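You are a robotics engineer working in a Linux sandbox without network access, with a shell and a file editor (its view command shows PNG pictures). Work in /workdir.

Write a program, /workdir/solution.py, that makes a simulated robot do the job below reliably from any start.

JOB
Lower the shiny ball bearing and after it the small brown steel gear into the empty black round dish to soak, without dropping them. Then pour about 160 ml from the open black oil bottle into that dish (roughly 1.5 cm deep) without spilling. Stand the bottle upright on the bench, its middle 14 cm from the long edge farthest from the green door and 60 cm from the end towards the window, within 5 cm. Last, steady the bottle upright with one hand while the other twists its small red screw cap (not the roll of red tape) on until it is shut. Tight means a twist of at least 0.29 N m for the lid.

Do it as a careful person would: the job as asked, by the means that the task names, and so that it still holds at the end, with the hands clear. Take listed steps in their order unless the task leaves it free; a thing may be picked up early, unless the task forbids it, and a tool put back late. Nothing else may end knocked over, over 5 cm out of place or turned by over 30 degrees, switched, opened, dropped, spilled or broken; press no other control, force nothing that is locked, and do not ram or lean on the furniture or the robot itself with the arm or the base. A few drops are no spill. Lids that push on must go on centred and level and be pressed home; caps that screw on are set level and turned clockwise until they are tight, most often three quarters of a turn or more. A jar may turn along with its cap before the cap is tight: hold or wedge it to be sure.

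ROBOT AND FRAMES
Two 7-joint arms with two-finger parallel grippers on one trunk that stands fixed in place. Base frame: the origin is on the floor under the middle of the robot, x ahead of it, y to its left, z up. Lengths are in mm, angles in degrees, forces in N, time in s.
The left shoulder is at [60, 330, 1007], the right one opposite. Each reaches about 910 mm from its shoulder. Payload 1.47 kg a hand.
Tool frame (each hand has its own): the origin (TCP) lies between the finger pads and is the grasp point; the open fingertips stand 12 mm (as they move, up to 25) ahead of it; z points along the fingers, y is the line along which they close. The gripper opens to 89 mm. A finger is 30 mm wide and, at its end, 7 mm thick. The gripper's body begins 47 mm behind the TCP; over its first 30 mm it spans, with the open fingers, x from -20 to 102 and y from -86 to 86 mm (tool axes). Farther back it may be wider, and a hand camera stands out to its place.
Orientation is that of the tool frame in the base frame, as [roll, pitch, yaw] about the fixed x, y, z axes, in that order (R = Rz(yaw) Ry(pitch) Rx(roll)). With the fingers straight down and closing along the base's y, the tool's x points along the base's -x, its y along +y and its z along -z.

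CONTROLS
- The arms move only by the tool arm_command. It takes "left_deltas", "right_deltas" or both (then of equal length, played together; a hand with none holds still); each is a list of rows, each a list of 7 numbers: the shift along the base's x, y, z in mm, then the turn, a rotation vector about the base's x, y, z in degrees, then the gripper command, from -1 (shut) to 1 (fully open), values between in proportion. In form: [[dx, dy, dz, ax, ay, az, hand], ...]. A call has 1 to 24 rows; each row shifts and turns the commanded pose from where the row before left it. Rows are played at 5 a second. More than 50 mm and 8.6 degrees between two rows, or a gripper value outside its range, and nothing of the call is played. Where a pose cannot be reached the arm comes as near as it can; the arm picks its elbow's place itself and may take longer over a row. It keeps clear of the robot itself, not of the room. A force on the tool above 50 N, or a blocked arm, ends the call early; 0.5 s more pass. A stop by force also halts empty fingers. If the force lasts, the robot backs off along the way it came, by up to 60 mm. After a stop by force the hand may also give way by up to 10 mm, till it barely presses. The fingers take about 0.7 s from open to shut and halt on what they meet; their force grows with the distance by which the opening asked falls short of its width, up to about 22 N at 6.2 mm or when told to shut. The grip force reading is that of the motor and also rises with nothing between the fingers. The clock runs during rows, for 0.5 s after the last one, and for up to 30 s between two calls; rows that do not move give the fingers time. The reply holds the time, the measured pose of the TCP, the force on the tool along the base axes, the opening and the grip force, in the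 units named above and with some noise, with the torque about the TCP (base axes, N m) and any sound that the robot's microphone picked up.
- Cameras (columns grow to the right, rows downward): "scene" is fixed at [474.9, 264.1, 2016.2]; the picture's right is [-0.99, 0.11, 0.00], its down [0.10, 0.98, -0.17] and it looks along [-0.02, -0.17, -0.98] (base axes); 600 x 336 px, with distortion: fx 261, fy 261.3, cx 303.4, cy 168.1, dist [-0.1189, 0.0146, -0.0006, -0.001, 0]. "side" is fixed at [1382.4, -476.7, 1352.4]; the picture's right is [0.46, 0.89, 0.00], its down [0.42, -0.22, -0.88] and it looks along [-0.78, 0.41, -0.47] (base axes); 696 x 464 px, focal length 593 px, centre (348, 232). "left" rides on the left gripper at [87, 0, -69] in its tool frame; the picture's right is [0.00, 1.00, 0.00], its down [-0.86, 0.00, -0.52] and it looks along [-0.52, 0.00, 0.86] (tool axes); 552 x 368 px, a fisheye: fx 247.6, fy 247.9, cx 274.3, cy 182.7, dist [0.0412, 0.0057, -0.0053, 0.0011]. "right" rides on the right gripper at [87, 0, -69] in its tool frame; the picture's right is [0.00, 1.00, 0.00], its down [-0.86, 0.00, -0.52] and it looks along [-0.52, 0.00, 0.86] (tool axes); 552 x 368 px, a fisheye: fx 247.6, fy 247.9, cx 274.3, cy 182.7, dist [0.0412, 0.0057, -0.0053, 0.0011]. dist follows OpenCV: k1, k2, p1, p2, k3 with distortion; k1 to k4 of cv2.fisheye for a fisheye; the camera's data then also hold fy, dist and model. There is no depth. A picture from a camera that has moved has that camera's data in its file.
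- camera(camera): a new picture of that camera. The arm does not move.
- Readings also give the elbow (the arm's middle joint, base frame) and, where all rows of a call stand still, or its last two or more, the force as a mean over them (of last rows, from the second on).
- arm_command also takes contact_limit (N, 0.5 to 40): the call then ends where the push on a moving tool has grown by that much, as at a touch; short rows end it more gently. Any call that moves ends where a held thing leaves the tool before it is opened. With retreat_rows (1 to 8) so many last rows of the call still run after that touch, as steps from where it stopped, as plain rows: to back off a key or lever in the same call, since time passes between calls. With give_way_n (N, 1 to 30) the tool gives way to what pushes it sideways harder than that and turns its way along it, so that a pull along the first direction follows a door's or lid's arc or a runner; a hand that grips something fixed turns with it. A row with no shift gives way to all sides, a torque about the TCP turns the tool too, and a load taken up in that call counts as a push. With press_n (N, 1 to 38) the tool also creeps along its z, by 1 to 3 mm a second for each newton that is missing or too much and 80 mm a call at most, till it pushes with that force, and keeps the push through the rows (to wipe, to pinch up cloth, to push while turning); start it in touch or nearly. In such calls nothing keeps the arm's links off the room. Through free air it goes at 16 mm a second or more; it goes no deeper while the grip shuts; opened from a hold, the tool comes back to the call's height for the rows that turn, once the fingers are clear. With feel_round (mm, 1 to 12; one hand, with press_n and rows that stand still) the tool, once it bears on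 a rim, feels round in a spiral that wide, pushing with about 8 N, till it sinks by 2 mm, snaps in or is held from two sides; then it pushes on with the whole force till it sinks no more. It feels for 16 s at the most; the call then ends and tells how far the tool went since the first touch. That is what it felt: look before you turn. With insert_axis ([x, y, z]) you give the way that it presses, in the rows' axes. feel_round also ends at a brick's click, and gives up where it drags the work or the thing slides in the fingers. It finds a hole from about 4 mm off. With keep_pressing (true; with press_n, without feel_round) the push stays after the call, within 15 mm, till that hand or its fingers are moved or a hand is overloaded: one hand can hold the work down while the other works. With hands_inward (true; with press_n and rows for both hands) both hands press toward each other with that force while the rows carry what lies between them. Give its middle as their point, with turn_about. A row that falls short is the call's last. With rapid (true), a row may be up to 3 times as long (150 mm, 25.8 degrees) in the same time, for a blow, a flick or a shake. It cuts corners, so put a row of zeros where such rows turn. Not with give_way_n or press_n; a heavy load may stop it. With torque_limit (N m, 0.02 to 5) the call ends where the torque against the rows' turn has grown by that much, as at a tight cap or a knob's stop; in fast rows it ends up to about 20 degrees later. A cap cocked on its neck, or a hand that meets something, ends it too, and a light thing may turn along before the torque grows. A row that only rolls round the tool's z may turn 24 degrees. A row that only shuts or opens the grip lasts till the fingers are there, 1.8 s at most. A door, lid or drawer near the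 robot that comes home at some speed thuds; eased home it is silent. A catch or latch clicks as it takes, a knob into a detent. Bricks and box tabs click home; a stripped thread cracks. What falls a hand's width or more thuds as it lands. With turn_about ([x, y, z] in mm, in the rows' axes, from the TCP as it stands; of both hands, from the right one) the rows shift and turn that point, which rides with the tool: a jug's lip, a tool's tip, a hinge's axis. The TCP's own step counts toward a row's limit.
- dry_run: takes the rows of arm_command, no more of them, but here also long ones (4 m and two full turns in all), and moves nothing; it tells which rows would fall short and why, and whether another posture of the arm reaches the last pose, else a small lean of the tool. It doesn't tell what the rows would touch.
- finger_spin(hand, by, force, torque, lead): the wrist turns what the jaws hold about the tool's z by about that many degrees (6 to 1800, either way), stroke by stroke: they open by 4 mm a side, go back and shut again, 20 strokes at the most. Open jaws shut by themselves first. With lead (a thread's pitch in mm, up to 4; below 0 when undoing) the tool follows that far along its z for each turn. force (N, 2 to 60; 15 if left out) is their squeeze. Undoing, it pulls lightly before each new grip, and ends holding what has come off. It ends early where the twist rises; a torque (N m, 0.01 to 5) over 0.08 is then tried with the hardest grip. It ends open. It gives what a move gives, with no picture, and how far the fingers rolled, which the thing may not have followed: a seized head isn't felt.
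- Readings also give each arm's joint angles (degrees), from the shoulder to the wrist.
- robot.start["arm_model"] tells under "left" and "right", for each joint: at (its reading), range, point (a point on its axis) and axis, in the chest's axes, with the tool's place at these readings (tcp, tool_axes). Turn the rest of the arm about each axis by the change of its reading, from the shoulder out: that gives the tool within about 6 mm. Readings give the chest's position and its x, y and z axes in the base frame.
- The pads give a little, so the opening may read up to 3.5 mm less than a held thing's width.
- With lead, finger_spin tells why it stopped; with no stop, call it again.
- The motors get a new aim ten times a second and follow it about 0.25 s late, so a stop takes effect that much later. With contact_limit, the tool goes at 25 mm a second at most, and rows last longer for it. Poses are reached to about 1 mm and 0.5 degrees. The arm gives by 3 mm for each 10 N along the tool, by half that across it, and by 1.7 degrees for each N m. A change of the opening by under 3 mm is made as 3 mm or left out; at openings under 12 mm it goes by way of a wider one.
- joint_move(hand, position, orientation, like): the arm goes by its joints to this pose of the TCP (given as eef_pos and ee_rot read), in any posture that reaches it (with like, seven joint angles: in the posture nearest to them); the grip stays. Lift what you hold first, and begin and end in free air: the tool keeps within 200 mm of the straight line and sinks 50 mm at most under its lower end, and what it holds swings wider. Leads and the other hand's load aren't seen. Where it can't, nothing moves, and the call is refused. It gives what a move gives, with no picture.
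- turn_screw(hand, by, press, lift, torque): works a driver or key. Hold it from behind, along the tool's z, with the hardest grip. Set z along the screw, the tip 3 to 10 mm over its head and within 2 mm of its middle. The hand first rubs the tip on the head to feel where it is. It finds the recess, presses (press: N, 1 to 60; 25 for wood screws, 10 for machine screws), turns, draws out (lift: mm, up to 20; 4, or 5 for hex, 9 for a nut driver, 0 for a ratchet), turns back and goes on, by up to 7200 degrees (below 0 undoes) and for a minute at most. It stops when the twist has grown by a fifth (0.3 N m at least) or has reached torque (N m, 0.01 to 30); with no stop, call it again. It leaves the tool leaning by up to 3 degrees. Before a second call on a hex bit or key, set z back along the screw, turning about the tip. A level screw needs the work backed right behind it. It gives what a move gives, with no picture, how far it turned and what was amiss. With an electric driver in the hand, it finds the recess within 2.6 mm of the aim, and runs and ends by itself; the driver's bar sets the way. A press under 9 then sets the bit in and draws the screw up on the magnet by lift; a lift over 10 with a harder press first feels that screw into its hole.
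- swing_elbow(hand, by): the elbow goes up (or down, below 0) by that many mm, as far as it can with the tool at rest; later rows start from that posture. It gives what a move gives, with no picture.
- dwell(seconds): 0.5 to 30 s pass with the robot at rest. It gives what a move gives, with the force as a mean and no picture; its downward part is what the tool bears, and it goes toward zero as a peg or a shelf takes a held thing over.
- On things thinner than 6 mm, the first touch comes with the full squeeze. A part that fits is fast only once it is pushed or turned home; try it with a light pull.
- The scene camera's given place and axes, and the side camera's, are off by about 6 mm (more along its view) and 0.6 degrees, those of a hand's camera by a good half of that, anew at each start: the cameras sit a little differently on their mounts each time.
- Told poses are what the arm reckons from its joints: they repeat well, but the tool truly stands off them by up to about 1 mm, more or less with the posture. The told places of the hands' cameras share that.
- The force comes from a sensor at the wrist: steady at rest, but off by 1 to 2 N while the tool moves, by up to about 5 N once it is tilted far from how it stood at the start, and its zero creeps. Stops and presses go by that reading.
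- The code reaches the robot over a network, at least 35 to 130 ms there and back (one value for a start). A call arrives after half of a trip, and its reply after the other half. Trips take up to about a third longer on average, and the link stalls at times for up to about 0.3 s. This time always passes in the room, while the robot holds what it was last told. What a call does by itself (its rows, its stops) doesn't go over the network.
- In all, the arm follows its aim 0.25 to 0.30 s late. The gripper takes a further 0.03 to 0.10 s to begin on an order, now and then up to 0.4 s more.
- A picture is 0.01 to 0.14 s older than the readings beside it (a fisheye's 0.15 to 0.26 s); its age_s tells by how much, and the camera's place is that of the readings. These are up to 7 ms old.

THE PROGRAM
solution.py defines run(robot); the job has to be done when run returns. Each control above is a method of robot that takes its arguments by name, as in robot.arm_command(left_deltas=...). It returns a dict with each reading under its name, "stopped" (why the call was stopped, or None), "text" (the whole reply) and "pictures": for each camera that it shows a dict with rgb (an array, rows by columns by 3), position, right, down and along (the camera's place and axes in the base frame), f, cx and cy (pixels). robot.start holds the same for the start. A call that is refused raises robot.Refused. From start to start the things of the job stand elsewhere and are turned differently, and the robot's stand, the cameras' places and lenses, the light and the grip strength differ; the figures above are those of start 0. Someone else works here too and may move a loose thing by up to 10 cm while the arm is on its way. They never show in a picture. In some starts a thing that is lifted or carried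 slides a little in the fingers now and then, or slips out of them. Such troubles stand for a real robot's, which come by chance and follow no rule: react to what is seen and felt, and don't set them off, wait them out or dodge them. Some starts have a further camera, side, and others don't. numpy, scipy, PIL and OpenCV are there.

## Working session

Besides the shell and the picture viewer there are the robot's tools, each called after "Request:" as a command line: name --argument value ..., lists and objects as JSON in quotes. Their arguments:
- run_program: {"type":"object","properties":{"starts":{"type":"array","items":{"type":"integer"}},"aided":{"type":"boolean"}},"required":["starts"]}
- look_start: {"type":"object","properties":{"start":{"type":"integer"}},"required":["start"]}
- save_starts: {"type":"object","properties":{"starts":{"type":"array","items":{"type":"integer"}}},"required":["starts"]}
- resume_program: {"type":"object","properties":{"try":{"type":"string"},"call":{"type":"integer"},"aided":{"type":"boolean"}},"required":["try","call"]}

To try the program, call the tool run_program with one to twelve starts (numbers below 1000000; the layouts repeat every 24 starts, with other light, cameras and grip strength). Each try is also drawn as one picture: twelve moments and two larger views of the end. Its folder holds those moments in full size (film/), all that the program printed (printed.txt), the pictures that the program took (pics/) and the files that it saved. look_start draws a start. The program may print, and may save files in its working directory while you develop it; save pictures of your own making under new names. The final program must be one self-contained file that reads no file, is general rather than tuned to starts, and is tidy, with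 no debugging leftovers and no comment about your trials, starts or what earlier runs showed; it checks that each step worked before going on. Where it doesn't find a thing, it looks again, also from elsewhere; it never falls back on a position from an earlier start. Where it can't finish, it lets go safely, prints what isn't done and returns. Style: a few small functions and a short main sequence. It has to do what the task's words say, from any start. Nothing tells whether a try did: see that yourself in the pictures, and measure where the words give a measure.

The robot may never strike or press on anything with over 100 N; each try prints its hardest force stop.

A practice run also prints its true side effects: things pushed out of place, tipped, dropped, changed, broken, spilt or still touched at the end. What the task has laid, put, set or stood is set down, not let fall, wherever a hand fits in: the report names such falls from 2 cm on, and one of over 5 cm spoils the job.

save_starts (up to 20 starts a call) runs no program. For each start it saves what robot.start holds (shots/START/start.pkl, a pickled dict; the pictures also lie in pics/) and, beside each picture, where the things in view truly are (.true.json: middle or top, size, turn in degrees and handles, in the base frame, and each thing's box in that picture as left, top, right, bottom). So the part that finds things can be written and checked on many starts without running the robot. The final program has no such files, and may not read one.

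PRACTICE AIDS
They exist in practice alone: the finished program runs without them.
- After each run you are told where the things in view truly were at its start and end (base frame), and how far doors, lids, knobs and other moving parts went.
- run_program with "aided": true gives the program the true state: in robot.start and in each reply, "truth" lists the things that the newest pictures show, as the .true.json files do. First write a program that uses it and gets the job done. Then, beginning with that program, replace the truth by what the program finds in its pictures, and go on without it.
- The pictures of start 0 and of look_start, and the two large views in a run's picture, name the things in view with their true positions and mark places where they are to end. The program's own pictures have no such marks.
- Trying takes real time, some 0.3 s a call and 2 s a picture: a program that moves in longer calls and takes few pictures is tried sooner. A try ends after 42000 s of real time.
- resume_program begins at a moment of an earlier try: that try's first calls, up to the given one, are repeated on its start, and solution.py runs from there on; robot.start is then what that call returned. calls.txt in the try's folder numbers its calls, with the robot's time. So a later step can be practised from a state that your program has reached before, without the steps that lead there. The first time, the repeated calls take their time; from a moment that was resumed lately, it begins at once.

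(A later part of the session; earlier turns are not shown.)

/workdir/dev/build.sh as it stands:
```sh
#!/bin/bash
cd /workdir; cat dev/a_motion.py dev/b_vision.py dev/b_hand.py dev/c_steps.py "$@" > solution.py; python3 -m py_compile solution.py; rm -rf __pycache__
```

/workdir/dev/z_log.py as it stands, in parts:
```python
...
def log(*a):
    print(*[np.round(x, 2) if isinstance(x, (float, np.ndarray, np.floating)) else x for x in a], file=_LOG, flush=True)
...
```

View /workdir/runs/017_start225/film.png

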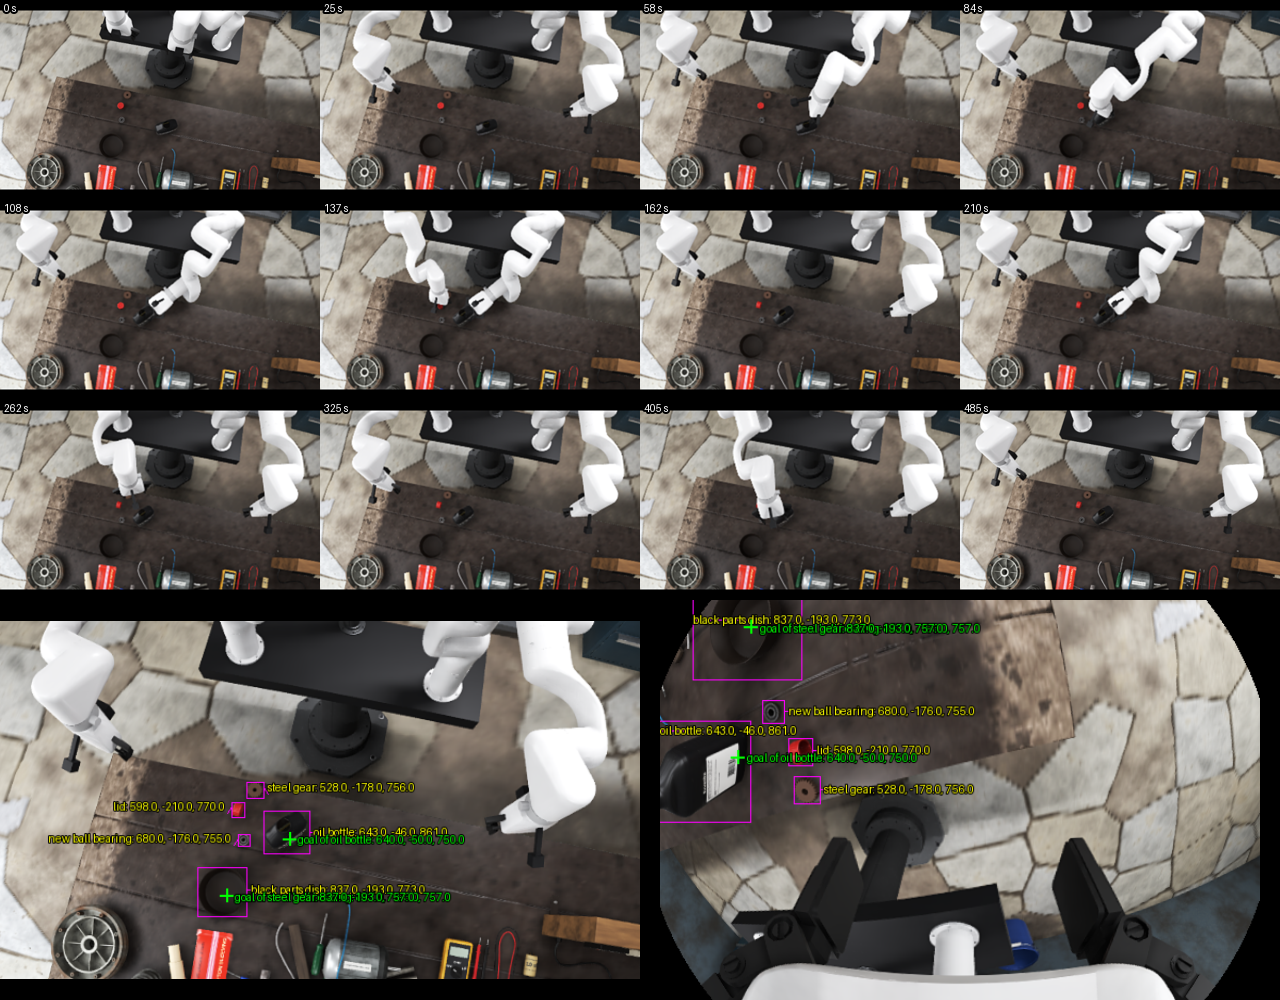

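```bash
cd /workdir; python3 - <<'E'
import glob,re,collections,numpy as np
D=collections.defaultdict(list)
for run in sorted(glob.glob('runs/01[4567]_*')):
    last={}
    for l in open(run+'/log.txt'):
        m=re.match(r'\d+ rt\d+ t[\d.]+ ([lr]) (\S+) p (\S+) (\S+) (\S+) .* w (\S+) q',l)
        if not m: continue
        h,st,z,w=m[1],m[2],float(m[5]),float(m[6])
        if st.endswith('take/grip'): last[h]=z
        if st.endswith('/touch') and h in last and 'stopped' in l and any(k in st for k in ('put/','carry_by_neck/','pour/')):
            D[st.split('/')[-2]+('' if 'put/' not in st else '_%d'%round(w/5))].append((round(z-last[h],1),run[5:]))
        if 'left the' in l or 'slid' in l or 'slip' in l: print(run,l[:250])
for k,v in D.items():
    v.sort(); a=np.array([x[0] for x in v]); print(k,len(v),'median',np.median(a),'low',v[:3],'high',v[-5:])
E
```

```text
runs/017_start218 3 rt10 t8.0 l look_over/grip/_slip_rows p 560.0 470.1 1080.3 F -0.2 -0.3 0.5 M 0.05 -0.01 0.01 w 89.0 q -13 4 -3 95 0 76 -1

runs/017_start218 4 rt12 t9.2 l survey/look_over/_slip_rows p 610.3 399.9 1050.5 F -0.3 0.1 1.1 M 0.0 -0.02 0.0 w 89.0 q -8 11 1 91 0 73 0

runs/017_start218 7 rt16 t11.8 l survey/look_over/_slip_rows p 729.5 330.9 1050.2 F -1.0 0.1 0.4 M 0.03 -0.06 -0.02 w 89.0 q -4 16 4 96 -2 38 1

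runs/017_start218 10 rt21 t15.2 l survey/look_over/_slip_rows p 691.2 60.1 1049.5 F 0.3 0.1 0.4 M 0.03 0.08 -0.02 w 89.0 q 12 22 14 86 -8 45 5

runs/017_start218 13 rt26 t17.8 l survey/look_over/_slip_rows p 570.1 89.8 1049.9 F -0.1 -0.2 0.1 M 0.03 -0.02 0.0 w 89.0 q 12 13 15 89 -4 73 2

runs/017_start218 17 rt31 t21.1 r look_over/grip/_slip_rows p 559.9 -470.3 1079.9 F 0.0 0.0 -0.1 M 0.0 0.01 0.01 w 89.0 q -15 4 -1 95 0 76 -1

runs/017_start218 18 rt32 t22.3 r survey/look_over/_slip_rows p 610.5 -400.3 1050.1 F 0.1 -0.2 0.0 M 0.02 0.01 0.01 w 89.0 q -10 11 3 91 -1 73 1

runs/017_start218 21 rt37 t24.9 r survey/look_over/_slip_rows p 729.8 -329.7 1050.3 F 0.2 0.0 0.0 M -0.01 0.02 -0.01 w 89.0 q -5 16 6 95 -3 38 2

runs/017_start218 24 rt42 t28.2 r survey/look_over/_slip_rows p 690.4 -60.5 1049.8 F 0.1 -0.2 -0.1 M 0.02 0.02 0.01 w 89.0 q 11 21 15 87 -8 44 5

runs/017_start218 27 rt46 t30.8 r survey/look_over/_slip_rows p 570.2 -90.4 1049.0 F -0.2 -0.1 -0.4 M 0.01 -0.04 0.0 w 89.0 q 10 13 17 89 -4 73 2

runs/017_start218 31 rt89 t51.3 l pick/grip/_slip_rows p 559.7 469.7 1080.1 F -0.5 -0.3 0.4 M 0.05 -0.07 -0.01 w 54.1 q -11 4 -5 95 0 76 -1

runs/017_start218 32 rt94 t55.1 l calibrate/travel/_slip_rows p 648.9 133.9 890.7 F -0.4 -0.5 0.7 M 0.09 -0.01 0.02 w 54.1 q 6 22 14 109 -9 30 6

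runs/017_start218 35 rt99 t58.5 l calibrate/travel/_slip_rows p 648.9 133.2 892.0 F -0.5 -0.4 0.6 M 0.09 -0.02 0.03 w 54.1 q -3 23 24 109 -17 31 -44

runs/017_start218 38 rt103 t60.9 l calibrate/travel/_slip_rows p 674.6 124.8 825.8 F -0.3 -0.1 0.3 M 0.03 -0.01 -0.01 w 54.1 q 1 34 19 104 -22 25 -40

runs/017_start218 41 rt111 t65.9 l calibrate/travel/_slip_rows p 674.4 124.0 825.2 F -0.3 -0.2 0.7 M 0.06 0.01 -0.01 w 54.1 q 22 32 -4 104 4 23 53

runs/017_start218 44 rt115 t68.4 l calibrate/travel/_slip_rows p 647.7 130.8 891.7 F -0.2 -0.1 0.2 M 0.04 -0.01 -0.01 w 54.1 q 24 21 -5 109 3 30 53

runs/017_start218 47 rt124 t74.0 l pick/travel/_slip_rows p 692.3 116.7 828.0 F -0.8 0.0 -0.3 M 0.0 -0.11 0.0 w 54.1 q 17 40 2 86 -1 44 1

runs/017_start218 50 rt128 t76.5 l relocate/pick/_slip_rows p 695.9 115.3 793.7 F -0.7 0.0 0.7 M 0.01 -0.09 0.0 w 54.1 q 17 44 2 86 -2 40 1

runs/017_start218 51 rt130 t78.5 l pick/touch/_slip_rows p 693.8 115.3 777.7 F -0.5 -0.5 0.2 M 0.08 -0.05 0.01 w 54.1 q 17 45 2 87 -2 38 1

runs/017_start218 52 rt132 t79.7 l take/grip/_slip_rows p 694.0 115.2 778.1 F -0.5 -0.4 0.2 M 0.05 -0.05 0.0 w 31.7 q 17 45 2 87 -2 38 1

runs/017_start218 53 rt135 t81.3 l pick/rise/_slip_rows p 694.4 115.5 838.5 F -0.9 0.0 -0.3 M 0.01 -0.13 0.0 w 31.7 q 17 39 2 86 -2 45 1

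runs/017_start218 54 rt139 t83.5 l relocate/put/_slip_rows p 595.8 -1.0 838.5 F -0.7 -0.1 0.2 M 0.03 -0.09 0.02 w 31.7 q 26 32 6 98 -5 40 4

runs/017_start218 55 rt143 t85.8 l relocate/put/_slip_rows p 595.8 -1.5 797.9 F -0.5 -0.1 -0.3 M 0.03 -0.07 0.0 w 31.7 q 27 36 6 99 -6 35 4

runs/017_start218 56 rt149 t88.5 l put/touch/_slip_rows p 595.6 -2.0 777.7 F -0.1 -0.5 0.6 M 0.06 -0.04 0.02 w 31.7 q 27 38 5 99 -6 33 4 stopped in row 11 (left hand): the force on the tool changed by as much as was asked; the commanded pose now lies on the row's line
runs/017_start218 57 rt150 t89.7 l let_go/grip/_slip_rows p 595.6 -2.0 777.7 F -0.2 -0.4 0.2 M 0.09 -0.03 0.01 w 60.2 q 27 38 5 99 -6 33 4

runs/017_start218 58 rt151 t90.7 l put_back/let_go/_slip_rows p 593.4 -0.3 789.8 F -0.3 -0.4 0.1 M 0.07 -0.03 0.01 w 60.2 q 27 36 6 100 -6 34 4

runs/017_start218 59 rt153 t92.1 l let_go/rise/_slip_rows p 594.0 -0.0 844.2 F -0.2 -0.1 0.1 M 0.02 -0.02 0.0 w 60.2 q 26 31 6 98 -5 41 4

runs/017_start218 60 rt156 t94.1 l look_over/park/_slip_rows p 593.0 0.1 1060.6 F -0.2 0.0 0.1 M 0.01 -0.03 0.0 w 60.2 q 26 22 8 75 -3 72 2

runs/017_start218 62 rt160 t97.1 l look_over/grip/_slip_rows p 559.5 469.7 1080.5 F -0.5 -0.3 0.0 M 0.05 -0.07 0.0 w 89.0 q -14 4 -2 96 0 76 -1

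runs/017_start218 63 rt162 t98.3 l survey/look_over/_slip_rows p 610.3 400.7 1048.9 F -1.0 0.2 0.1 M -0.03 -0.15 -0.01 w 89.0 q -9 11 2 91 0 73 1

runs/017_start218 66 rt167 t101.0 l survey/look_over/_slip_rows p 729.3 329.9 1050.4 F -0.4 0.1 0.0 M 0.01 -0.02 -0.03 w 89.0 q -4 16 5 96 -2 38 1

runs/017_start218 69 rt173 t104.3 l survey/look_over/_slip_rows p 690.8 60.7 1050.0 F -0.6 0.3 0.0 M 0.0 -0.06 -0.01 w 89.0 q 12 21 14 87 -8 45 4

runs/017_start218 72 rt178 t107.1 l survey/look_over/_slip_rows p 570.2 89.8 1050.0 F -0.6 -0.3 0.3 M 0.05 -0.08 0.01 w 89.0 q 12 13 16 89 -4 73 3

runs/017_start218 76 rt187 t111.9 r look_over/grip/_slip_rows p 560.0 -469.8 1079.8 F 0.0 0.0 -0.1 M 0.0 0.0 0.0 w 89.0 q -12 4 -3 95 0 76 -1

runs/017_start218 77 rt189 t113.9 r survey/look_over/_slip_rows p 610.1 -400.9 1051.2 F -0.2 0.0 0.0 M 0.0 -0.02 0.0 w 89.0 q -8 11 1 91 0 73 0

runs/017_start218 80 rt194 t116.7 r survey/look_over/_slip_rows p 730.1 -330.1 1050.3 F -0.2 -0.3 0.0 M 0.04 -0.05 0.02 w 89.0 q -3 16 4 95 -2 38 1

runs/017_start218 83 rt200 t120.1 r survey/look_over/_slip_rows p 690.6 -60.0 1050.3 F 0.0 -0.1 0.0 M 0.01 -0.01 0.01 w 89.0 q 12 21 13 87 -7 45 4

runs/017_start218 86 rt205 t123.5 r survey/look_over/_slip_rows p 570.4 -89.6 1049.8 F 0.0 -0.3 0.0 M 0.04 -0.02 0.0 w 89.0 q 12 13 15 89 -3 73 2

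runs/017_start218 90 rt226 t134.1 r pick/grip/_slip_rows p 560.3 -469.7 1080.5 F 0.0 -0.1 -0.2 M 0.02 -0.02 0.0 w 54.1 q -11 4 -5 95 0 76 -1

runs/017_start218 91 rt232 t138.5 r calibrate/travel/_slip_rows p 554.9 -23.6 891.4 F 0.1 -0.2 -0.1 M 0.03 0.01 0.01 w 54.1 q 11 16 22 119 -11 27 8

runs/017_start218 94 rt236 t141.8 r calibrate/travel/_slip_rows p 556.5 -23.8 891.3 F 0.2 -0.2 -0.1 M 0.01 0.03 0.01 w 54.1 q 20 15 12 118 -7 27 60

runs/017_start218 97 rt241 t145.0 r calibrate/travel/_slip_rows p 580.0 -13.4 824.8 F 0.1 0.2 -0.2 M -0.02 0.01 0.0 w 54.1 q 22 26 9 114 -10 20 62

runs/017_start218 100 rt248 t150.3 r calibrate/travel/_slip_rows p 578.2 -13.8 824.9 F -0.2 0.4 -0.5 M -0.04 -0.06 -0.02 w 54.1 q 2 30 30 113 -34 23 -32

runs/017_start218 103 rt252 t152.7 r calibrate/travel/_slip_rows p 549.7 -25.1 891.3 F 0.3 0.2 -0.6 M -0.03 0.02 -0.01 w 54.1 q -7 18 40 120 -23 28 -39

runs/017_start218 106 rt261 t158.9 r pick/travel/_slip_rows p 591.8 1.7 831.4 F 0.3 0.3 -0.3 M -0.02 0.03 0.0 w 54.1 q 6 32 28 108 -30 26 20

runs/017_start218 109 rt265 t161.3 r lower_part/pick/_slip_rows p 595.1 -3.5 795.3 F 0.2 0.1 -0.1 M -0.01 0.02 0.01 w 54.1 q 7 36 25 108 -35 22 24

runs/017_start218 110 rt267 t163.4 r pick/touch/_slip_rows p 595.9 -3.2 779.3 F 0.0 0.2 -0.1 M -0.02 -0.01 0.0 w 54.1 q 8 38 23 108 -36 20 26

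runs/017_start218 111 rt269 t164.6 r take/grip/_slip_rows p 595.8 -3.2 779.4 F -0.1 0.3 0.0 M -0.04 -0.01 0.0 w 31.4 q 8 38 23 108 -36 20 26

runs/017_start218 112 rt272 t166.2 r pick/rise/_slip_rows p 596.1 -3.8 839.1 F 0.0 0.3 -0.6 M -0.02 -0.01 -0.02 w 31.4 q 4 31 29 108 -30 27 21

runs/017_start218 113 rt279 t169.8 r carry_to_dish/spot_dish/_slip_rows p 723.4 -212.7 889.0 F 0.1 0.3 -0.7 M -0.04 -0.01 -0.03 w 31.4 q -12 31 25 100 -25 28 16

runs/017_start218 116 rt288 t173.8 r carry_to_dish/put/_slip_rows p 843.3 -197.9 843.6 F 0.1 0.2 -0.4 M -0.04 0.02 -0.01 w 31.4 q 1 66 21 43 -23 53 8

runs/017_start218 117 rt292 t176.0 r carry_to_dish/put/_slip_rows p 842.4 -195.9 803.5 F -0.1 0.2 -0.6 M -0.04 -0.02 -0.01 w 31.4 q 2 70 20 43 -23 50 8

runs/017_start218 118 rt298 t178.8 r put/touch/_slip_rows p 842.7 -196.6 783.4 F 0.3 -0.1 0.4 M 0.0 -0.01 0.0 w 31.4 q 2 72 19 42 -23 48 8 stopped in row 11 (right hand): the force on the tool changed by as much as was asked; the commanded pose now lies on the row's l
runs/017_start218 119 rt300 t180.3 r let_go/grip/_slip_rows p 842.6 -196.6 783.3 F 0.0 0.1 0.0 M -0.01 -0.01 -0.01 w 39.0 q 2 72 19 42 -23 48 8

runs/017_start218 120 rt301 t181.3 r carry_to_dish/let_go/_slip_rows p 838.3 -198.0 794.2 F 0.2 0.1 -0.4 M -0.01 0.01 -0.01 w 39.0 q 1 69 20 47 -23 47 9

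runs/017_start218 121 rt303 t182.8 r let_go/rise/_slip_rows p 838.4 -197.6 849.3 F 0.3 0.2 -0.2 M -0.02 0.04 -0.01 w 39.0 q 2 65 20 44 -22 54 8

runs/017_start218 122 rt306 t185.2 r carry_to_dish/spot_dish/_slip_rows p 721.3 -216.8 887.4 F 0.0 0.1 -0.4 M 0.0 -0.03 -0.01 w 39.0 q -10 30 22 101 -22 27 14

runs/017_start218 127 rt312 t188.8 r pick/grip/_slip_rows p 721.3 -216.8 887.4 F 0.0 0.1 -0.5 M 0.0 -0.04 -0.01 w 64.0 q -10 30 22 101 -22 27 14

runs/017_start218 128 rt316 t192.2 r pick/travel/_slip_rows p 661.7 -289.1 827.4 F 0.0 0.0 -0.4 M 0.02 -0.01 -0.01 w 64.0 q -16 30 22 105 -18 38 12

runs/017_start218 131 rt319 t194.6 r lower_part/pick/_slip_rows p 657.7 -295.0 794.7 F 0.5 0.3 -0.2 M -0.03 0.06 -0.01 w 64.0 q -16 33 20 107 -19 33 12

runs/017_start218 132 rt322 t196.6 r pick/touch/_slip_rows p 657.7 -294.1 776.3 F 0.4 0.2 -0.5 M -0.02 0.03 -0.01 w 64.0 q -15 35 19 107 -20 31 14

runs/017_start218 133 rt325 t198.4 r take/grip/_slip_rows p 657.7 -294.2 776.4 F 0.4 0.3 -0.4 M -0.01 0.02 -0.02 w 40.6 q -15 35 19 107 -20 31 14

runs/017_start218 134 rt328 t200.0 r pick/rise/_slip_rows p 658.0 -294.0 837.5 F 0.3 0.0 -1.3 M 0.01 0.03 -0.01 w 40.6 q -16 28 22 106 -16 38 11

runs/017_start218 135 rt331 t201.6 r carry_to_dish/spot_dish/_slip_rows p 721.2 -218.0 887.8 F 0.2 0.1 -1.3 M -0.02 0.02 -0.02 w 40.6 q -11 30 23 101 -23 26 15

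runs/017_start218 140 rt340 t206.0 r carry_to_dish/put/_slip_rows p 799.0 -203.6 840.3 F 0.0 0.1 -1.9 M -0.01 -0.03 -0.01 w 40.6 q 1 63 20 46 -20 64 7

runs/017_start218 141 rt344 t208.4 r carry_to_dish/put/_slip_rows p 800.4 -203.7 802.4 F 0.3 0.3 -1.4 M -0.04 0.03 0.0 w 40.6 q 1 66 20 47 -20 60 8

runs/017_start218 142 rt350 t211.2 r put/touch/_slip_rows p 800.1 -204.6 780.3 F -0.1 0.4 -0.1 M -0.01 0.01 -0.01 w 40.6 q 1 67 19 48 -20 57 8 stopped in row 11 (right hand): the force on the tool changed by as much as was asked; the commanded pose now lies on the row
runs/017_start218 143 rt352 t212.2 r let_go/grip/_slip_rows p 799.8 -203.9 780.1 F 0.0 0.4 -0.4 M -0.05 0.0 -0.01 w 49.3 q 1 67 19 48 -20 57 8

runs/017_start218 144 rt353 t213.1 r carry_to_dish/let_go/_slip_rows p 796.9 -204.5 792.0 F 0.2 0.4 -0.4 M -0.05 0.02 -0.01 w 49.3 q 1 65 19 50 -20 57 8

runs/017_start218 145 rt355 t214.5 r let_go/rise/_slip_rows p 797.6 -203.7 847.5 F 0.2 0.2 -0.6 M -0.03 0.01 -0.02 w 49.3 q 1 62 20 47 -19 64 7

runs/017_start218 146 rt357 t216.0 r carry_to_dish/spot_dish/_slip_rows p 720.8 -217.7 887.9 F 0.1 0.1 -0.5 M -0.01 0.0 -0.01 w 49.3 q -10 30 21 101 -21 27 14

runs/017_start218 151 rt363 t219.9 r carry_by_neck/park/_slip_rows p 720.8 -217.4 1060.3 F 0.0 0.5 -0.2 M -0.05 -0.02 -0.04 w 49.3 q -11 21 26 85 -12 51 7

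runs/017_start218 153 rt367 t223.2 l carry_by_neck/grip/_slip_rows p 559.6 469.9 1080.1 F -0.7 0.4 0.0 M -0.05 -0.1 0.0 w 72.0 q -11 4 -4 95 0 76 -1

runs/017_start218 154 rt370 t225.3 l carry_by_neck/travel/_slip_rows p 636.7 335.3 1025.0 F -0.7 0.9 0.1 M -0.13 -0.1 0.0 w 72.0 q -4 16 4 87 0 72 -17

runs/017_start218 157 rt373 t227.5 l shift_bottle/carry_by_neck/_slip_rows p 636.7 335.8 1007.6 F -0.6 0.6 0.3 M -0.08 -0.08 0.01 w 72.0 q -4 17 4 90 0 70 -18

runs/017_start218 158 rt376 t230.3 l carry_by_neck/touch/_slip_rows p 636.5 334.6 980.2 F -0.6 0.1 0.2 M -0.01 -0.08 0.01 w 72.0 q -4 17 4 94 0 65 -18

runs/017_start218 159 rt379 t231.6 l take/grip/_slip_rows p 636.5 334.8 980.2 F -0.5 0.2 0.2 M -0.02 -0.04 0.0 w 33.3 q -4 17 4 94 0 65 -18

runs/017_start218 160 rt390 t237.2 l shift_bottle/carry_by_neck/_slip_rows p 640.4 26.4 1003.7 F -0.9 0.7 -2.7 M -0.12 -0.13 0.01 w 33.3 q 22 36 10 63 -8 78 19

runs/017_start218 161 rt392 t238.2 l shift_bottle/carry_by_neck/_slip_rows p 640.7 -1.1 1004.3 F 0.0 0.5 -2.2 M -0.09 -0.01 0.0 w 33.3 q 25 40 10 55 -8 82 21

runs/017_start218 162 rt399 t241.5 l carry_by_neck/touch/_slip_rows p 640.1 -1.7 980.4 F -0.3 0.3 -1.4 M -0.06 -0.02 -0.01 w 33.3 q 24 39 10 60 -8 77 21 stopped in row 12 (left hand): the force on the tool changed by as much as was asked; the commanded pose now lies o
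runs/017_start218 163 rt401 t242.7 l let_go/grip/_slip_rows p 640.1 -1.7 980.4 F 0.1 0.3 0.3 M -0.05 0.02 -0.01 w 72.0 q 24 39 10 60 -8 77 21

runs/017_start218 164 rt402 t243.7 l carry_by_neck/let_go/_slip_rows p 638.9 -1.5 991.9 F -0.5 0.4 0.2 M -0.05 -0.08 0.0 w 72.0 q 25 39 10 59 -8 79 21

runs/017_start218 165 rt404 t245.3 l let_go/rise/_slip_rows p 638.7 -0.6 1047.5 F 0.0 0.8 0.3 M -0.11 0.0 0.0 w 72.0 q 26 44 10 42 -8 91 20

runs/017_start218 168 rt407 t247.4 l grasp_body/grip/_slip_rows p 638.7 -0.6 1047.6 F -0.1 0.8 0.2 M -0.12 -0.01 -0.01 w 89.0 q 26 44 10 42 -8 91 20

runs/017_start218 170 rt413 t252.1 l cap_bottle/grasp_body/_slip_rows p 569.7 56.0 1006.9 F 0.2 0.4 0.9 M 0.15 0.18 -0.08 w 89.0 q 44 15 -28 141 -27 -55 18

runs/017_start218 175 rt421 t257.3 l cap_bottle/grasp_body/_slip_rows p 561.6 48.5 856.8 F 0.1 0.4 1.3 M 0.16 0.23 -0.07 w 89.0 q 49 45 -23 137 -2 -74 16

runs/017_start218 176 rt426 t260.9 l cap_bottle/grasp_body/_slip_rows p 621.6 14.1 837.2 F -0.3 0.2 1.0 M 0.15 0.16 -0.01 w 89.0 q 46 53 -21 121 -1 -67 17

runs/017_start218 177 rt429 t262.7 l take/grip/_slip_rows p 622.1 13.6 838.1 F -0.7 -0.2 3.8 M 0.23 0.16 -0.01 w 56.0 q 46 53 -21 121 -1 -67 17

runs/017_start218 178 rt432 t263.7 r pick/grip/_slip_rows p 560.0 -469.9 1079.4 F 0.3 0.0 -0.4 M -0.01 0.03 0.0 w 62.4 q -18 4 2 95 0 76 -1

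runs/017_start218 179 rt443 t268.5 r pick/travel/_slip_rows p 596.7 -146.4 830.8 F 0.5 -0.2 -0.2 M 0.02 0.05 0.01 w 62.4 q 6 20 13 122 -27 20 38

runs/017_start218 182 rt451 t271.5 r cap_bottle/pick/_slip_rows p 595.3 -149.0 805.6 F 0.4 0.2 -0.4 M -0.02 0.03 -0.01 w 62.4 q 8 23 10 123 -30 17 41

runs/017_start218 183 rt459 t274.3 r pick/touch/_slip_rows p 594.1 -152.1 779.8 F 0.1 -0.1 -0.4 M 0.02 -0.01 0.01 w 62.4 q 10 26 7 123 -33 13 43

runs/017_start218 184 rt463 t275.9 r take/grip/_slip_rows p 593.9 -152.1 779.8 F 0.2 -0.1 -0.4 M 0.02 0.0 0.01 w 39.7 q 10 26 7 123 -33 13 43

runs/017_start218 185 rt468 t277.5 r pick/rise/_slip_rows p 593.9 -151.5 839.0 F 0.7 0.1 -0.7 M -0.01 0.05 -0.02 w 39.7 q 5 18 13 124 -25 21 36

runs/017_start218 186 rt479 t281.3 r seat_cap/travel/_slip_rows p 563.4 -22.0 1047.2 F 0.3 0.1 -0.5 M 0.02 0.03 0.02 w 39.7 q 4 10 26 98 9 57 -41

runs/017_start218 189 rt488 t284.3 r seat_cap/travel/_slip_rows p 673.9 -71.9 1047.0 F 0.3 0.1 -0.6 M 0.01 0.03 0.01 w 39.7 q 0 29 26 72 2 66 -45

runs/017_start218 192 rt500 t288.1 r cap_bottle/seat_cap/_slip_rows p 639.1 -3.3 1011.9 F 0.3 0.2 -0.6 M 0.0 0.03 0.0 w 39.7 q 6 28 26 80 0 58 -38

runs/017_start218 193 rt506 t290.1 r seat_cap/touch/_slip_rows p 639.3 -2.0 1002.6 F 0.5 0.1 -0.3 M 0.01 0.05 0.02 w 39.7 q 6 28 26 81 0 57 -38 stopped in row 8 (right hand): the force on the tool changed by as much as was asked; the commanded pose now lies on the row
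< truncated lines 192-2354 >
....04 0.01 0.02 w 61.6 q 0 34 17 111 -40 20 47

runs/017_start232 191 rt526 t279.0 r take/grip/_slip_rows p 642.9 -152.8 778.4 F 0.0 0.0 -0.1 M 0.02 0.01 0.01 w 39.6 q 0 34 17 111 -40 20 47

runs/017_start232 192 rt531 t280.6 r pick/rise/_slip_rows p 642.6 -152.8 838.5 F -0.1 -0.2 -0.4 M 0.04 -0.03 0.02 w 39.6 q -5 27 24 112 -34 27 41

runs/017_start232 193 rt540 t284.4 r seat_cap/travel/_slip_rows p 608.9 -26.4 1046.9 F 0.2 -0.2 -0.4 M 0.06 0.02 0.02 w 39.6 q -14 23 48 88 -7 59 -31

runs/017_start232 196 rt548 t287.4 r seat_cap/travel/_slip_rows p 719.8 -87.0 1046.2 F -0.1 -0.2 -0.5 M 0.07 -0.02 0.02 w 39.6 q -5 43 40 55 -14 73 -38

runs/017_start232 199 rt559 t291.1 r cap_bottle/seat_cap/_slip_rows p 688.1 -16.0 1012.1 F 0.0 -0.4 -0.2 M 0.07 0.0 0.01 w 39.6 q -1 41 40 66 -15 64 -31

runs/017_start232 200 rt569 t294.5 r seat_cap/touch/_slip_rows p 688.3 -14.8 985.7 F -0.4 -0.5 0.3 M 0.07 0.02 0.02 w 39.6 q -2 41 39 70 -15 60 -31 stopped in row 13 (right hand): the force on the tool changed by as much as was asked; the commanded pose now lies on th
runs/017_start232 201 rt583 t299.9 r cap_bottle/twist_cap/_slip_rows p 686.7 -9.6 985.9 F -2.6 1.7 -0.6 M 0.07 0.02 0.06 w 39.6 q 21 37 15 68 -24 62 50

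runs/017_start232 202 rt585 t300.9 r twist_cap/grip/_slip_rows p 686.8 -9.7 986.1 F -0.1 -0.1 -0.3 M 0.03 -0.02 0.01 w 51.6 q 21 37 15 68 -24 62 50

runs/017_start232 203 rt591 t303.7 r cap_bottle/twist_cap/_slip_rows p 688.2 -15.3 984.2 F -0.3 0.3 -0.5 M 0.01 -0.04 -0.01 w 51.6 q -2 41 40 71 -15 59 -31

runs/017_start232 204 rt593 t304.9 r twist_cap/grip/_slip_rows p 688.2 -15.3 984.3 F -0.3 -0.3 -0.2 M 0.07 0.0 0.01 w 39.6 q -2 41 40 70 -15 59 -31

runs/017_start232 205 rt606 t310.3 r cap_bottle/twist_cap/_slip_rows p 685.3 -10.2 984.5 F -1.9 2.0 -0.2 M 0.09 0.05 0.08 w 39.6 q 21 36 15 70 -25 61 51

runs/017_start232 206 rt608 t311.2 r twist_cap/grip/_slip_rows p 686.0 -11.4 984.6 F -0.5 -0.2 -0.3 M 0.02 -0.08 0.01 w 51.6 q 21 36 15 70 -25 61 51

runs/017_start232 207 rt613 t314.0 r cap_bottle/twist_cap/_slip_rows p 687.4 -15.2 983.7 F -0.2 0.0 -0.2 M 0.03 -0.03 0.0 w 51.6 q -1 40 37 71 -13 58 -32

runs/017_start232 208 rt616 t315.6 r twist_cap/grip/_slip_rows p 687.6 -15.7 983.5 F -0.2 -0.2 -0.3 M 0.06 -0.05 -0.01 w 39.2 q -1 40 37 71 -13 58 -32

runs/017_start232 209 rt631 t321.0 r cap_bottle/twist_cap/_slip_rows p 685.3 -8.6 983.6 F -2.6 0.4 -0.1 M 0.11 0.05 0.05 w 39.2 q 21 36 15 70 -25 62 51

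runs/017_start232 210 rt633 t322.0 r twist_cap/grip/_slip_rows p 685.8 -8.7 983.3 F -0.1 -0.3 -0.3 M 0.06 -0.02 0.02 w 52.4 q 21 36 15 69 -25 62 51

runs/017_start232 211 rt639 t324.8 r cap_bottle/twist_cap/_slip_rows p 687.2 -15.6 982.3 F -0.1 -0.3 0.2 M 0.05 0.0 0.02 w 52.4 q -1 40 37 72 -13 58 -32

runs/017_start232 212 rt642 t325.7 r twist_cap/grip/_slip_rows p 687.5 -15.8 982.2 F 0.0 -0.5 -0.3 M 0.09 -0.03 0.0 w 39.2 q -1 40 37 71 -13 58 -32

runs/017_start232 213 rt656 t330.4 r cap_bottle/twist_cap/_slip_rows p 685.3 -13.3 982.3 F -0.5 -0.2 -0.6 M 0.01 -0.07 -0.27 w 39.2 q 11 33 24 78 -21 53 21 stopped in row 16 (right hand): the torque grew by the amount asked; the commanded pose is now the measured one

runs/017_start232 214 rt659 t331.4 r twist_cap/grip/_slip_rows p 685.0 -12.6 982.5 F 0.1 -0.2 -0.5 M 0.05 0.0 0.02 w 52.0 q 11 33 24 78 -21 53 20

runs/017_start232 215 rt663 t333.4 r cap_bottle/twist_cap/_slip_rows p 687.6 -15.9 981.1 F 0.2 0.6 0.1 M -0.06 0.03 0.01 w 52.0 q -2 40 38 71 -14 58 -31

runs/017_start232 216 rt666 t334.4 r twist_cap/grip/_slip_rows p 687.7 -16.3 981.3 F -0.1 -0.6 -0.2 M 0.07 -0.03 0.0 w 39.2 q -2 40 38 72 -14 58 -31

runs/017_start232 217 rt669 t335.4 r cap_bottle/twist_cap/_slip_rows p 687.4 -16.3 981.3 F -1.0 -0.1 -0.1 M -0.05 -0.01 -0.42 w 39.2 q -1 40 37 72 -14 57 -28 stopped in row 3 (right hand): the torque grew by the amount asked; the commanded pose is now the measured one
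runs/017_start232 218 rt671 t336.4 r let_go/grip/_slip_rows p 687.6 -16.0 981.3 F -0.1 -0.4 -0.3 M 0.08 -0.02 0.02 w 67.6 q -1 40 37 72 -14 58 -30

runs/017_start232 219 rt673 t337.2 r put_back/let_go/_slip_rows p 684.9 -19.3 991.8 F 0.1 -0.2 -0.8 M 0.08 -0.01 0.02 w 67.6 q -2 39 38 72 -13 59 -30

runs/017_start232 220 rt676 t338.6 r let_go/rise/_slip_rows p 685.3 -19.8 1048.0 F -0.3 -0.3 -0.5 M 0.09 -0.04 0.0 w 67.6 q 1 38 38 62 -12 68 -30

runs/017_start232 222 rt682 t341.9 l let_go/grip/_slip_rows p 669.7 9.5 838.2 F -0.6 0.7 0.3 M -0.02 0.0 -0.03 w 88.8 q 32 57 -18 106 -24 -64 22

runs/017_start232 223 rt684 t343.7 l cap_bottle/let_go/_slip_rows p 618.4 54.1 856.4 F -0.5 0.9 0.4 M 0.0 0.01 -0.04 w 88.8 q 33 49 -20 122 -26 -72 19

runs/017_start232 224 rt686 t345.1 l let_go/rise/_slip_rows p 618.6 54.2 911.7 F -0.3 0.7 0.3 M -0.01 0.01 -0.05 w 88.8 q 34 39 -23 126 -30 -66 22

runs/017_start232 225 rt687 t346.7 l cap_bottle/park/_slip_rows p 618.8 54.3 1059.9 F -0.9 1.1 0.3 M -0.03 -0.01 -0.04 w 88.8 q 32 16 -23 126 -46 -47 33

runs/017_start236 3 rt10 t7.9 l look_over/grip/_slip_rows p 560.4 469.6 1079.7 F -0.4 -0.2 -0.2 M 0.03 -0.07 0.01 w 88.8 q -5 4 -11 95 1 76 -1

runs/017_start236 4 rt13 t9.9 l survey/look_over/_slip_rows p 608.9 400.3 1050.4 F -0.3 0.1 -0.2 M -0.02 -0.05 0.0 w 88.8 q -1 11 -7 92 1 73 -1

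runs/017_start236 7 rt18 t12.9 l survey/look_over/_slip_rows p 729.9 329.9 1049.5 F -0.1 -0.4 0.1 M 0.03 -0.02 0.03 w 88.8 q 3 16 -4 96 1 38 0

runs/017_start236 10 rt23 t16.6 l survey/look_over/_slip_rows p 689.7 58.4 1050.1 F 0.0 -0.2 -0.1 M 0.03 0.0 0.02 w 88.8 q 18 21 6 86 -4 45 2

runs/017_start236 13 rt28 t20.1 l survey/look_over/_slip_rows p 571.0 89.8 1048.9 F -0.1 0.1 0.0 M -0.02 -0.02 0.0 w 88.8 q 18 13 8 89 -2 73 1

runs/017_start236 17 rt35 t24.5 r look_over/grip/_slip_rows p 559.8 -470.3 1079.6 F 0.0 0.1 0.2 M -0.02 0.01 0.0 w 88.8 q -17 4 2 95 0 76 -1

runs/017_start236 18 rt37 t25.8 r survey/look_over/_slip_rows p 610.2 -399.8 1050.1 F -0.3 0.1 0.1 M -0.02 -0.03 -0.01 w 88.8 q -12 11 5 91 -1 73 1

runs/017_start236 21 rt42 t28.8 r survey/look_over/_slip_rows p 730.0 -330.5 1050.9 F -0.1 -0.2 -0.5 M 0.02 -0.05 0.02 w 88.8 q -7 16 8 96 -4 38 2

runs/017_start236 24 rt48 t32.4 r survey/look_over/_slip_rows p 690.1 -59.7 1049.2 F 0.2 -0.3 -0.7 M 0.07 -0.01 0.02 w 88.8 q 9 22 17 87 -9 45 5

runs/017_start236 27 rt53 t35.9 r survey/look_over/_slip_rows p 569.6 -89.9 1049.6 F 0.0 0.0 0.0 M 0.0 0.01 0.01 w 88.8 q 9 13 19 89 -5 73 3

runs/017_start236 31 rt102 t54.4 r pick/grip/_slip_rows p 560.2 -470.2 1080.3 F 0.0 0.1 0.1 M -0.01 0.01 0.0 w 61.9 q -14 4 -2 95 0 76 -1

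runs/017_start236 32 rt107 t57.8 r calibrate/travel/_slip_rows p 502.9 -167.3 903.3 F 0.1 -0.2 -0.2 M 0.04 0.0 0.02 w 61.9 q 4 -6 17 142 3 24 -2

runs/017_start236 35 rt112 t61.3 r calibrate/travel/_slip_rows p 507.8 -166.8 903.0 F 0.0 -0.3 -0.4 M 0.03 -0.01 0.02 w 61.9 q 0 -5 21 141 4 24 52

runs/017_start236 38 rt116 t63.7 r calibrate/travel/_slip_rows p 530.3 -159.1 838.2 F -0.1 -0.6 -0.7 M 0.1 -0.05 0.04 w 61.9 q 0 9 19 139 -10 14 62

runs/017_start236 41 rt123 t68.8 r calibrate/travel/_slip_rows p 532.2 -159.9 838.6 F 0.1 -0.4 -0.6 M 0.07 -0.01 0.02 w 61.9 q -23 11 40 138 -23 14 -38

runs/017_start236 44 rt128 t71.3 r calibrate/travel/_slip_rows p 505.8 -165.4 902.7 F 0.1 -0.3 -0.6 M 0.05 0.0 0.02 w 61.9 q -28 -7 49 141 12 24 -64

runs/017_start236 47 rt136 t77.0 r pick/travel/_slip_rows p 547.2 -150.3 829.1 F 0.0 -0.2 -0.3 M 0.03 0.0 0.02 w 61.9 q -27 18 44 133 -38 17 28

runs/017_start236 50 rt141 t79.3 r stand_bottle/pick/_slip_rows p 546.8 -152.1 805.7 F 0.0 -0.1 -0.3 M 0.02 -0.01 0.01 w 61.9 q -22 21 37 133 -44 14 33

runs/017_start236 51 rt144 t82.2 r pick/touch/_slip_rows p 546.6 -154.1 779.7 F 0.1 -0.3 -0.4 M 0.04 0.0 0.03 w 61.9 q -16 24 30 132 -51 11 39

runs/017_start236 52 rt148 t84.0 r take/grip/_slip_rows p 546.6 -154.1 779.7 F 0.2 -0.3 -0.2 M 0.04 0.02 0.03 w 39.1 q -16 24 30 132 -51 11 39

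runs/017_start236 53 rt151 t85.7 r pick/rise/_slip_rows p 545.9 -154.2 840.0 F 0.1 -0.2 -0.4 M 0.03 0.0 0.01 w 39.1 q -31 17 48 134 -35 18 26

runs/017_start236 54 rt153 t86.9 r stand_bottle/put/_slip_rows p 553.5 -111.6 838.2 F -0.1 -0.4 -0.7 M 0.07 -0.03 0.03 w 39.1 q -24 21 46 128 -38 21 28

runs/017_start236 55 rt158 t89.2 r stand_bottle/put/_slip_rows p 552.4 -111.4 799.2 F 0.1 -0.4 -0.7 M 0.06 0.0 0.03 w 39.1 q -16 26 37 128 -47 16 35

runs/017_start236 56 rt164 t91.9 r put/touch/_slip_rows p 552.6 -110.7 779.6 F 0.0 -0.2 -0.2 M 0.04 0.0 0.02 w 39.1 q -13 28 32 127 -51 14 38 stopped in row 11 (right hand): the force on the tool changed by as much as was asked; the commanded pose now lies on the row'
runs/017_start236 57 rt166 t92.9 r let_go/grip/_slip_rows p 552.3 -111.9 779.8 F 0.2 -0.2 -0.5 M 0.04 0.02 0.02 w 67.2 q -13 28 32 127 -51 14 38

runs/017_start236 58 rt167 t93.8 r put_back/let_go/_slip_rows p 549.1 -114.2 790.8 F 0.1 -0.4 -0.6 M 0.06 -0.01 0.02 w 67.6 q -15 26 35 128 -49 15 36

runs/017_start236 59 rt169 t95.2 r let_go/rise/_slip_rows p 548.8 -113.3 846.1 F 0.0 -0.2 -0.5 M 0.04 -0.01 0.01 w 67.6 q -25 19 47 129 -35 21 25

runs/017_start236 60 rt172 t97.3 r look_over/park/_slip_rows p 548.6 -113.8 1060.3 F 0.2 -0.4 -0.6 M 0.06 0.0 0.02 w 67.2 q -43 -11 63 113 14 52 -10

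runs/017_start236 62 rt177 t101.1 l look_over/grip/_slip_rows p 560.3 469.8 1080.3 F -0.4 -0.1 0.0 M 0.01 -0.05 0.01 w 88.8 q -5 4 -11 95 1 76 -1

runs/017_start236 63 rt179 t102.3 l survey/look_over/_slip_rows p 610.0 399.6 1050.0 F -0.6 -0.1 0.5 M 0.02 -0.1 0.01 w 88.8 q -1 11 -7 91 2 73 -1

runs/017_start236 66 rt184 t105.0 l survey/look_over/_slip_rows p 730.6 330.6 1050.7 F 0.0 -0.1 0.2 M 0.02 0.0 0.02 w 88.8 q 3 16 -4 95 1 38 0

runs/017_start236 69 rt191 t109.3 l survey/look_over/_slip_rows p 690.5 60.5 1048.7 F -0.7 0.1 0.2 M -0.02 -0.08 0.02 w 88.8 q 18 21 7 87 -4 44 2

runs/017_start236 72 rt196 t112.8 l survey/look_over/_slip_rows p 569.9 89.4 1049.9 F -0.6 0.1 0.0 M -0.01 -0.08 0.0 w 88.8 q 18 13 8 89 -2 73 1

runs/017_start236 76 rt203 t116.8 r look_over/grip/_slip_rows p 559.6 -470.1 1079.8 F 0.1 0.0 0.0 M -0.02 0.02 0.0 w 88.8 q -15 4 0 95 0 76 -1

runs/017_start236 77 rt205 t118.0 r survey/look_over/_slip_rows p 611.1 -400.3 1050.9 F 0.3 -0.1 0.1 M 0.0 0.05 0.0 w 88.8 q -10 11 4 91 -1 74 0

runs/017_start236 80 rt210 t120.9 r survey/look_over/_slip_rows p 729.1 -329.9 1050.5 F -0.3 -0.1 -0.5 M 0.0 -0.09 0.02 w 88.8 q -6 16 6 96 -3 37 2

runs/017_start236 83 rt216 t124.4 r survey/look_over/_slip_rows p 691.0 -60.8 1050.3 F 0.2 -0.6 -0.3 M 0.06 0.0 0.05 w 88.8 q 10 21 16 87 -8 45 5

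runs/017_start236 86 rt220 t127.0 r survey/look_over/_slip_rows p 569.1 -90.0 1049.7 F 0.3 -0.1 -0.2 M 0.01 0.05 0.01 w 88.8 q 10 13 17 89 -4 73 3

runs/017_start236 90 rt239 t137.1 r pick/grip/_slip_rows p 559.9 -469.8 1080.1 F 0.0 0.0 0.0 M 0.0 0.0 0.01 w 61.9 q -13 4 -3 95 0 76 -1

runs/017_start236 91 rt244 t141.4 r pick/travel/_slip_rows p 552.0 -114.4 827.3 F -0.1 0.1 -0.1 M -0.02 -0.02 0.01 w 61.9 q 7 19 17 122 -10 30 7

runs/017_start236 94 rt248 t143.8 r relocate/pick/_slip_rows p 556.5 -111.7 804.8 F 0.5 -0.3 0.0 M 0.04 0.08 0.02 w 61.9 q 8 22 16 121 -12 28 9

runs/017_start236 95 rt252 t146.7 r pick/touch/_slip_rows p 555.8 -112.0 776.9 F 0.1 -0.1 0.0 M 0.0 0.03 0.01 w 61.9 q 9 26 14 122 -14 24 10

runs/017_start236 96 rt255 t148.7 r take/grip/_slip_rows p 555.8 -112.0 777.0 F 0.1 0.0 0.0 M 0.01 0.03 0.0 w 39.1 q 9 26 14 122 -14 24 10

runs/017_start236 97 rt258 t150.3 r pick/rise/_slip_rows p 555.6 -111.6 837.2 F 0.3 -0.2 -0.1 M 0.02 0.05 0.0 w 39.1 q 7 18 17 121 -10 32 7

runs/017_start236 98 rt261 t152.1 r relocate/put/_slip_rows p 569.3 -199.0 838.2 F 0.2 0.3 -0.3 M -0.04 0.03 0.0 w 39.1 q 1 15 14 124 -6 31 5

runs/017_start236 99 rt266 t154.5 r relocate/put/_slip_rows p 569.5 -198.9 796.8 F 0.1 0.0 0.1 M 0.0 0.03 0.01 w 39.1 q 2 20 12 125 -10 25 7

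runs/017_start236 100 rt271 t157.3 r put/touch/_slip_rows p 569.8 -198.4 776.8 F 0.4 -0.1 0.3 M 0.02 0.05 0.01 w 39.1 q 3 23 11 125 -11 22 8 stopped in row 11 (right hand): the force on the tool changed by as much as was asked; the commanded pose now lies on the row's
runs/017_start236 101 rt273 t158.6 r let_go/grip/_slip_rows p 569.6 -199.2 776.7 F 0.3 -0.1 0.0 M 0.01 0.05 0.0 w 67.2 q 3 23 11 126 -11 22 8

runs/017_start236 102 rt274 t159.4 r put_back/let_go/_slip_rows p 566.8 -199.6 789.1 F 0.3 0.0 0.0 M 0.0 0.05 0.0 w 67.2 q 3 21 11 126 -10 23 8

runs/017_start236 103 rt276 t160.9 r let_go/rise/_slip_rows p 567.0 -199.1 843.8 F 0.2 -0.1 -0.1 M 0.01 0.03 0.0 w 67.2 q 1 14 13 125 -6 31 5

runs/017_start236 104 rt278 t162.9 r look_over/park/_slip_rows p 567.2 -199.6 1059.5 F 0.1 -0.2 -0.4 M 0.02 0.02 0.01 w 67.2 q 0 0 14 104 0 65 0

runs/017_start236 106 rt281 t165.1 l look_over/grip/_slip_rows p 560.6 470.3 1080.0 F -0.6 -0.2 -0.3 M 0.03 -0.1 0.0 w 88.8 q -5 4 -11 95 1 76 -1

runs/017_start236 107 rt283 t166.4 l survey/look_over/_slip_rows p 610.2 400.1 1050.5 F -0.5 -0.5 -0.1 M 0.07 -0.07 0.01 w 88.8 q -1 11 -7 91 1 73 -1

runs/017_start236 110 rt287 t169.1 l survey/look_over/_slip_rows p 729.9 331.5 1050.8 F -0.3 0.1 -0.1 M -0.01 -0.05 0.0 w 88.8 q 3 16 -3 95 2 38 -2

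runs/017_start236 113 rt292 t172.6 l survey/look_over/_slip_rows p 690.0 60.3 1050.0 F -0.4 0.1 0.3 M 0.01 -0.04 0.02 w 88.8 q 18 21 7 88 -4 44 2

runs/017_start236 116 rt297 t175.2 l survey/look_over/_slip_rows p 569.6 90.0 1050.2 F -0.9 -0.2 -0.6 M 0.03 -0.12 0.0 w 88.8 q 18 13 8 89 -2 74 2

runs/017_start236 120 rt302 t179.0 r look_over/grip/_slip_rows p 560.1 -470.0 1079.8 F 0.0 0.3 -0.1 M -0.05 0.0 0.0 w 88.8 q -14 4 -1 95 0 76 -1

runs/017_start236 121 rt304 t180.3 r survey/look_over/_slip_rows p 610.4 -400.3 1050.1 F 0.4 0.0 0.4 M -0.01 0.06 -0.01 w 88.8 q -10 11 2 91 0 73 0

runs/017_start236 124 rt309 t183.8 r survey/look_over/_slip_rows p 729.6 -330.8 1050.0 F -0.1 -0.2 -0.5 M 0.03 -0.05 0.02 w 88.8 q -5 16 6 96 -2 37 2

runs/017_start236 127 rt314 t187.4 r survey/look_over/_slip_rows p 689.6 -59.4 1049.6 F 0.1 -0.3 -0.7 M 0.06 -0.03 0.03 w 88.8 q 11 21 15 87 -8 44 4

runs/017_start236 130 rt319 t190.9 r survey/look_over/_slip_rows p 570.2 -89.1 1049.3 F 0.2 0.0 0.0 M 0.0 0.03 0.0 w 88.8 q 11 13 16 89 -4 73 3

carry_by_neck 62 median 0.1 low [(-0.3, '014_start89'), (-0.3, '016_start21'), (-0.3, '016_start23')] high [(0.4, '015_start102'), (0.4, '015_start103'), (0.4, '015_start98'), (0.4, '016_start11'), (0.5, '016_start13')]
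pour 39 median -0.1 low [(-0.3, '014_start81'), (-0.3, '015_start25'), (-0.3, '015_start98')] high [(0.2, '016_start13'), (0.3, '016_start20'), (0.3, '016_start21'), (0.4, '014_start51'), (0.4, '016_start8')]
put_6 24 median 3.8499999999999996 low [(3.6, '016_start21'), (3.7, '014_start81'), (3.7, '014_start85')] high [(4.1, '016_start3'), (4.2, '014_start86'), (4.2, '016_start2'), (4.3, '016_start23'), (4.4, '016_start8')]
put_8 24 median 3.95 low [(3.3, '014_start81'), (3.6, '016_start9'), (3.7, '016_start13')] high [(4.2, '014_start90'), (4.2, '015_start1'), (4.3, '014_start87'), (4.6, '016_start2'), (4.6, '016_start5')]
```

```bash
cd /workdir; dev/build.sh dev/z_log.py; python3 -c "print([s%24 for s in (12000,24025,36004,48006,60007,72010,84014,96016,108017,120018,132019,144022)])"
```

```text
[0, 1, 4, 6, 7, 10, 14, 16, 17, 18, 19, 22]
```

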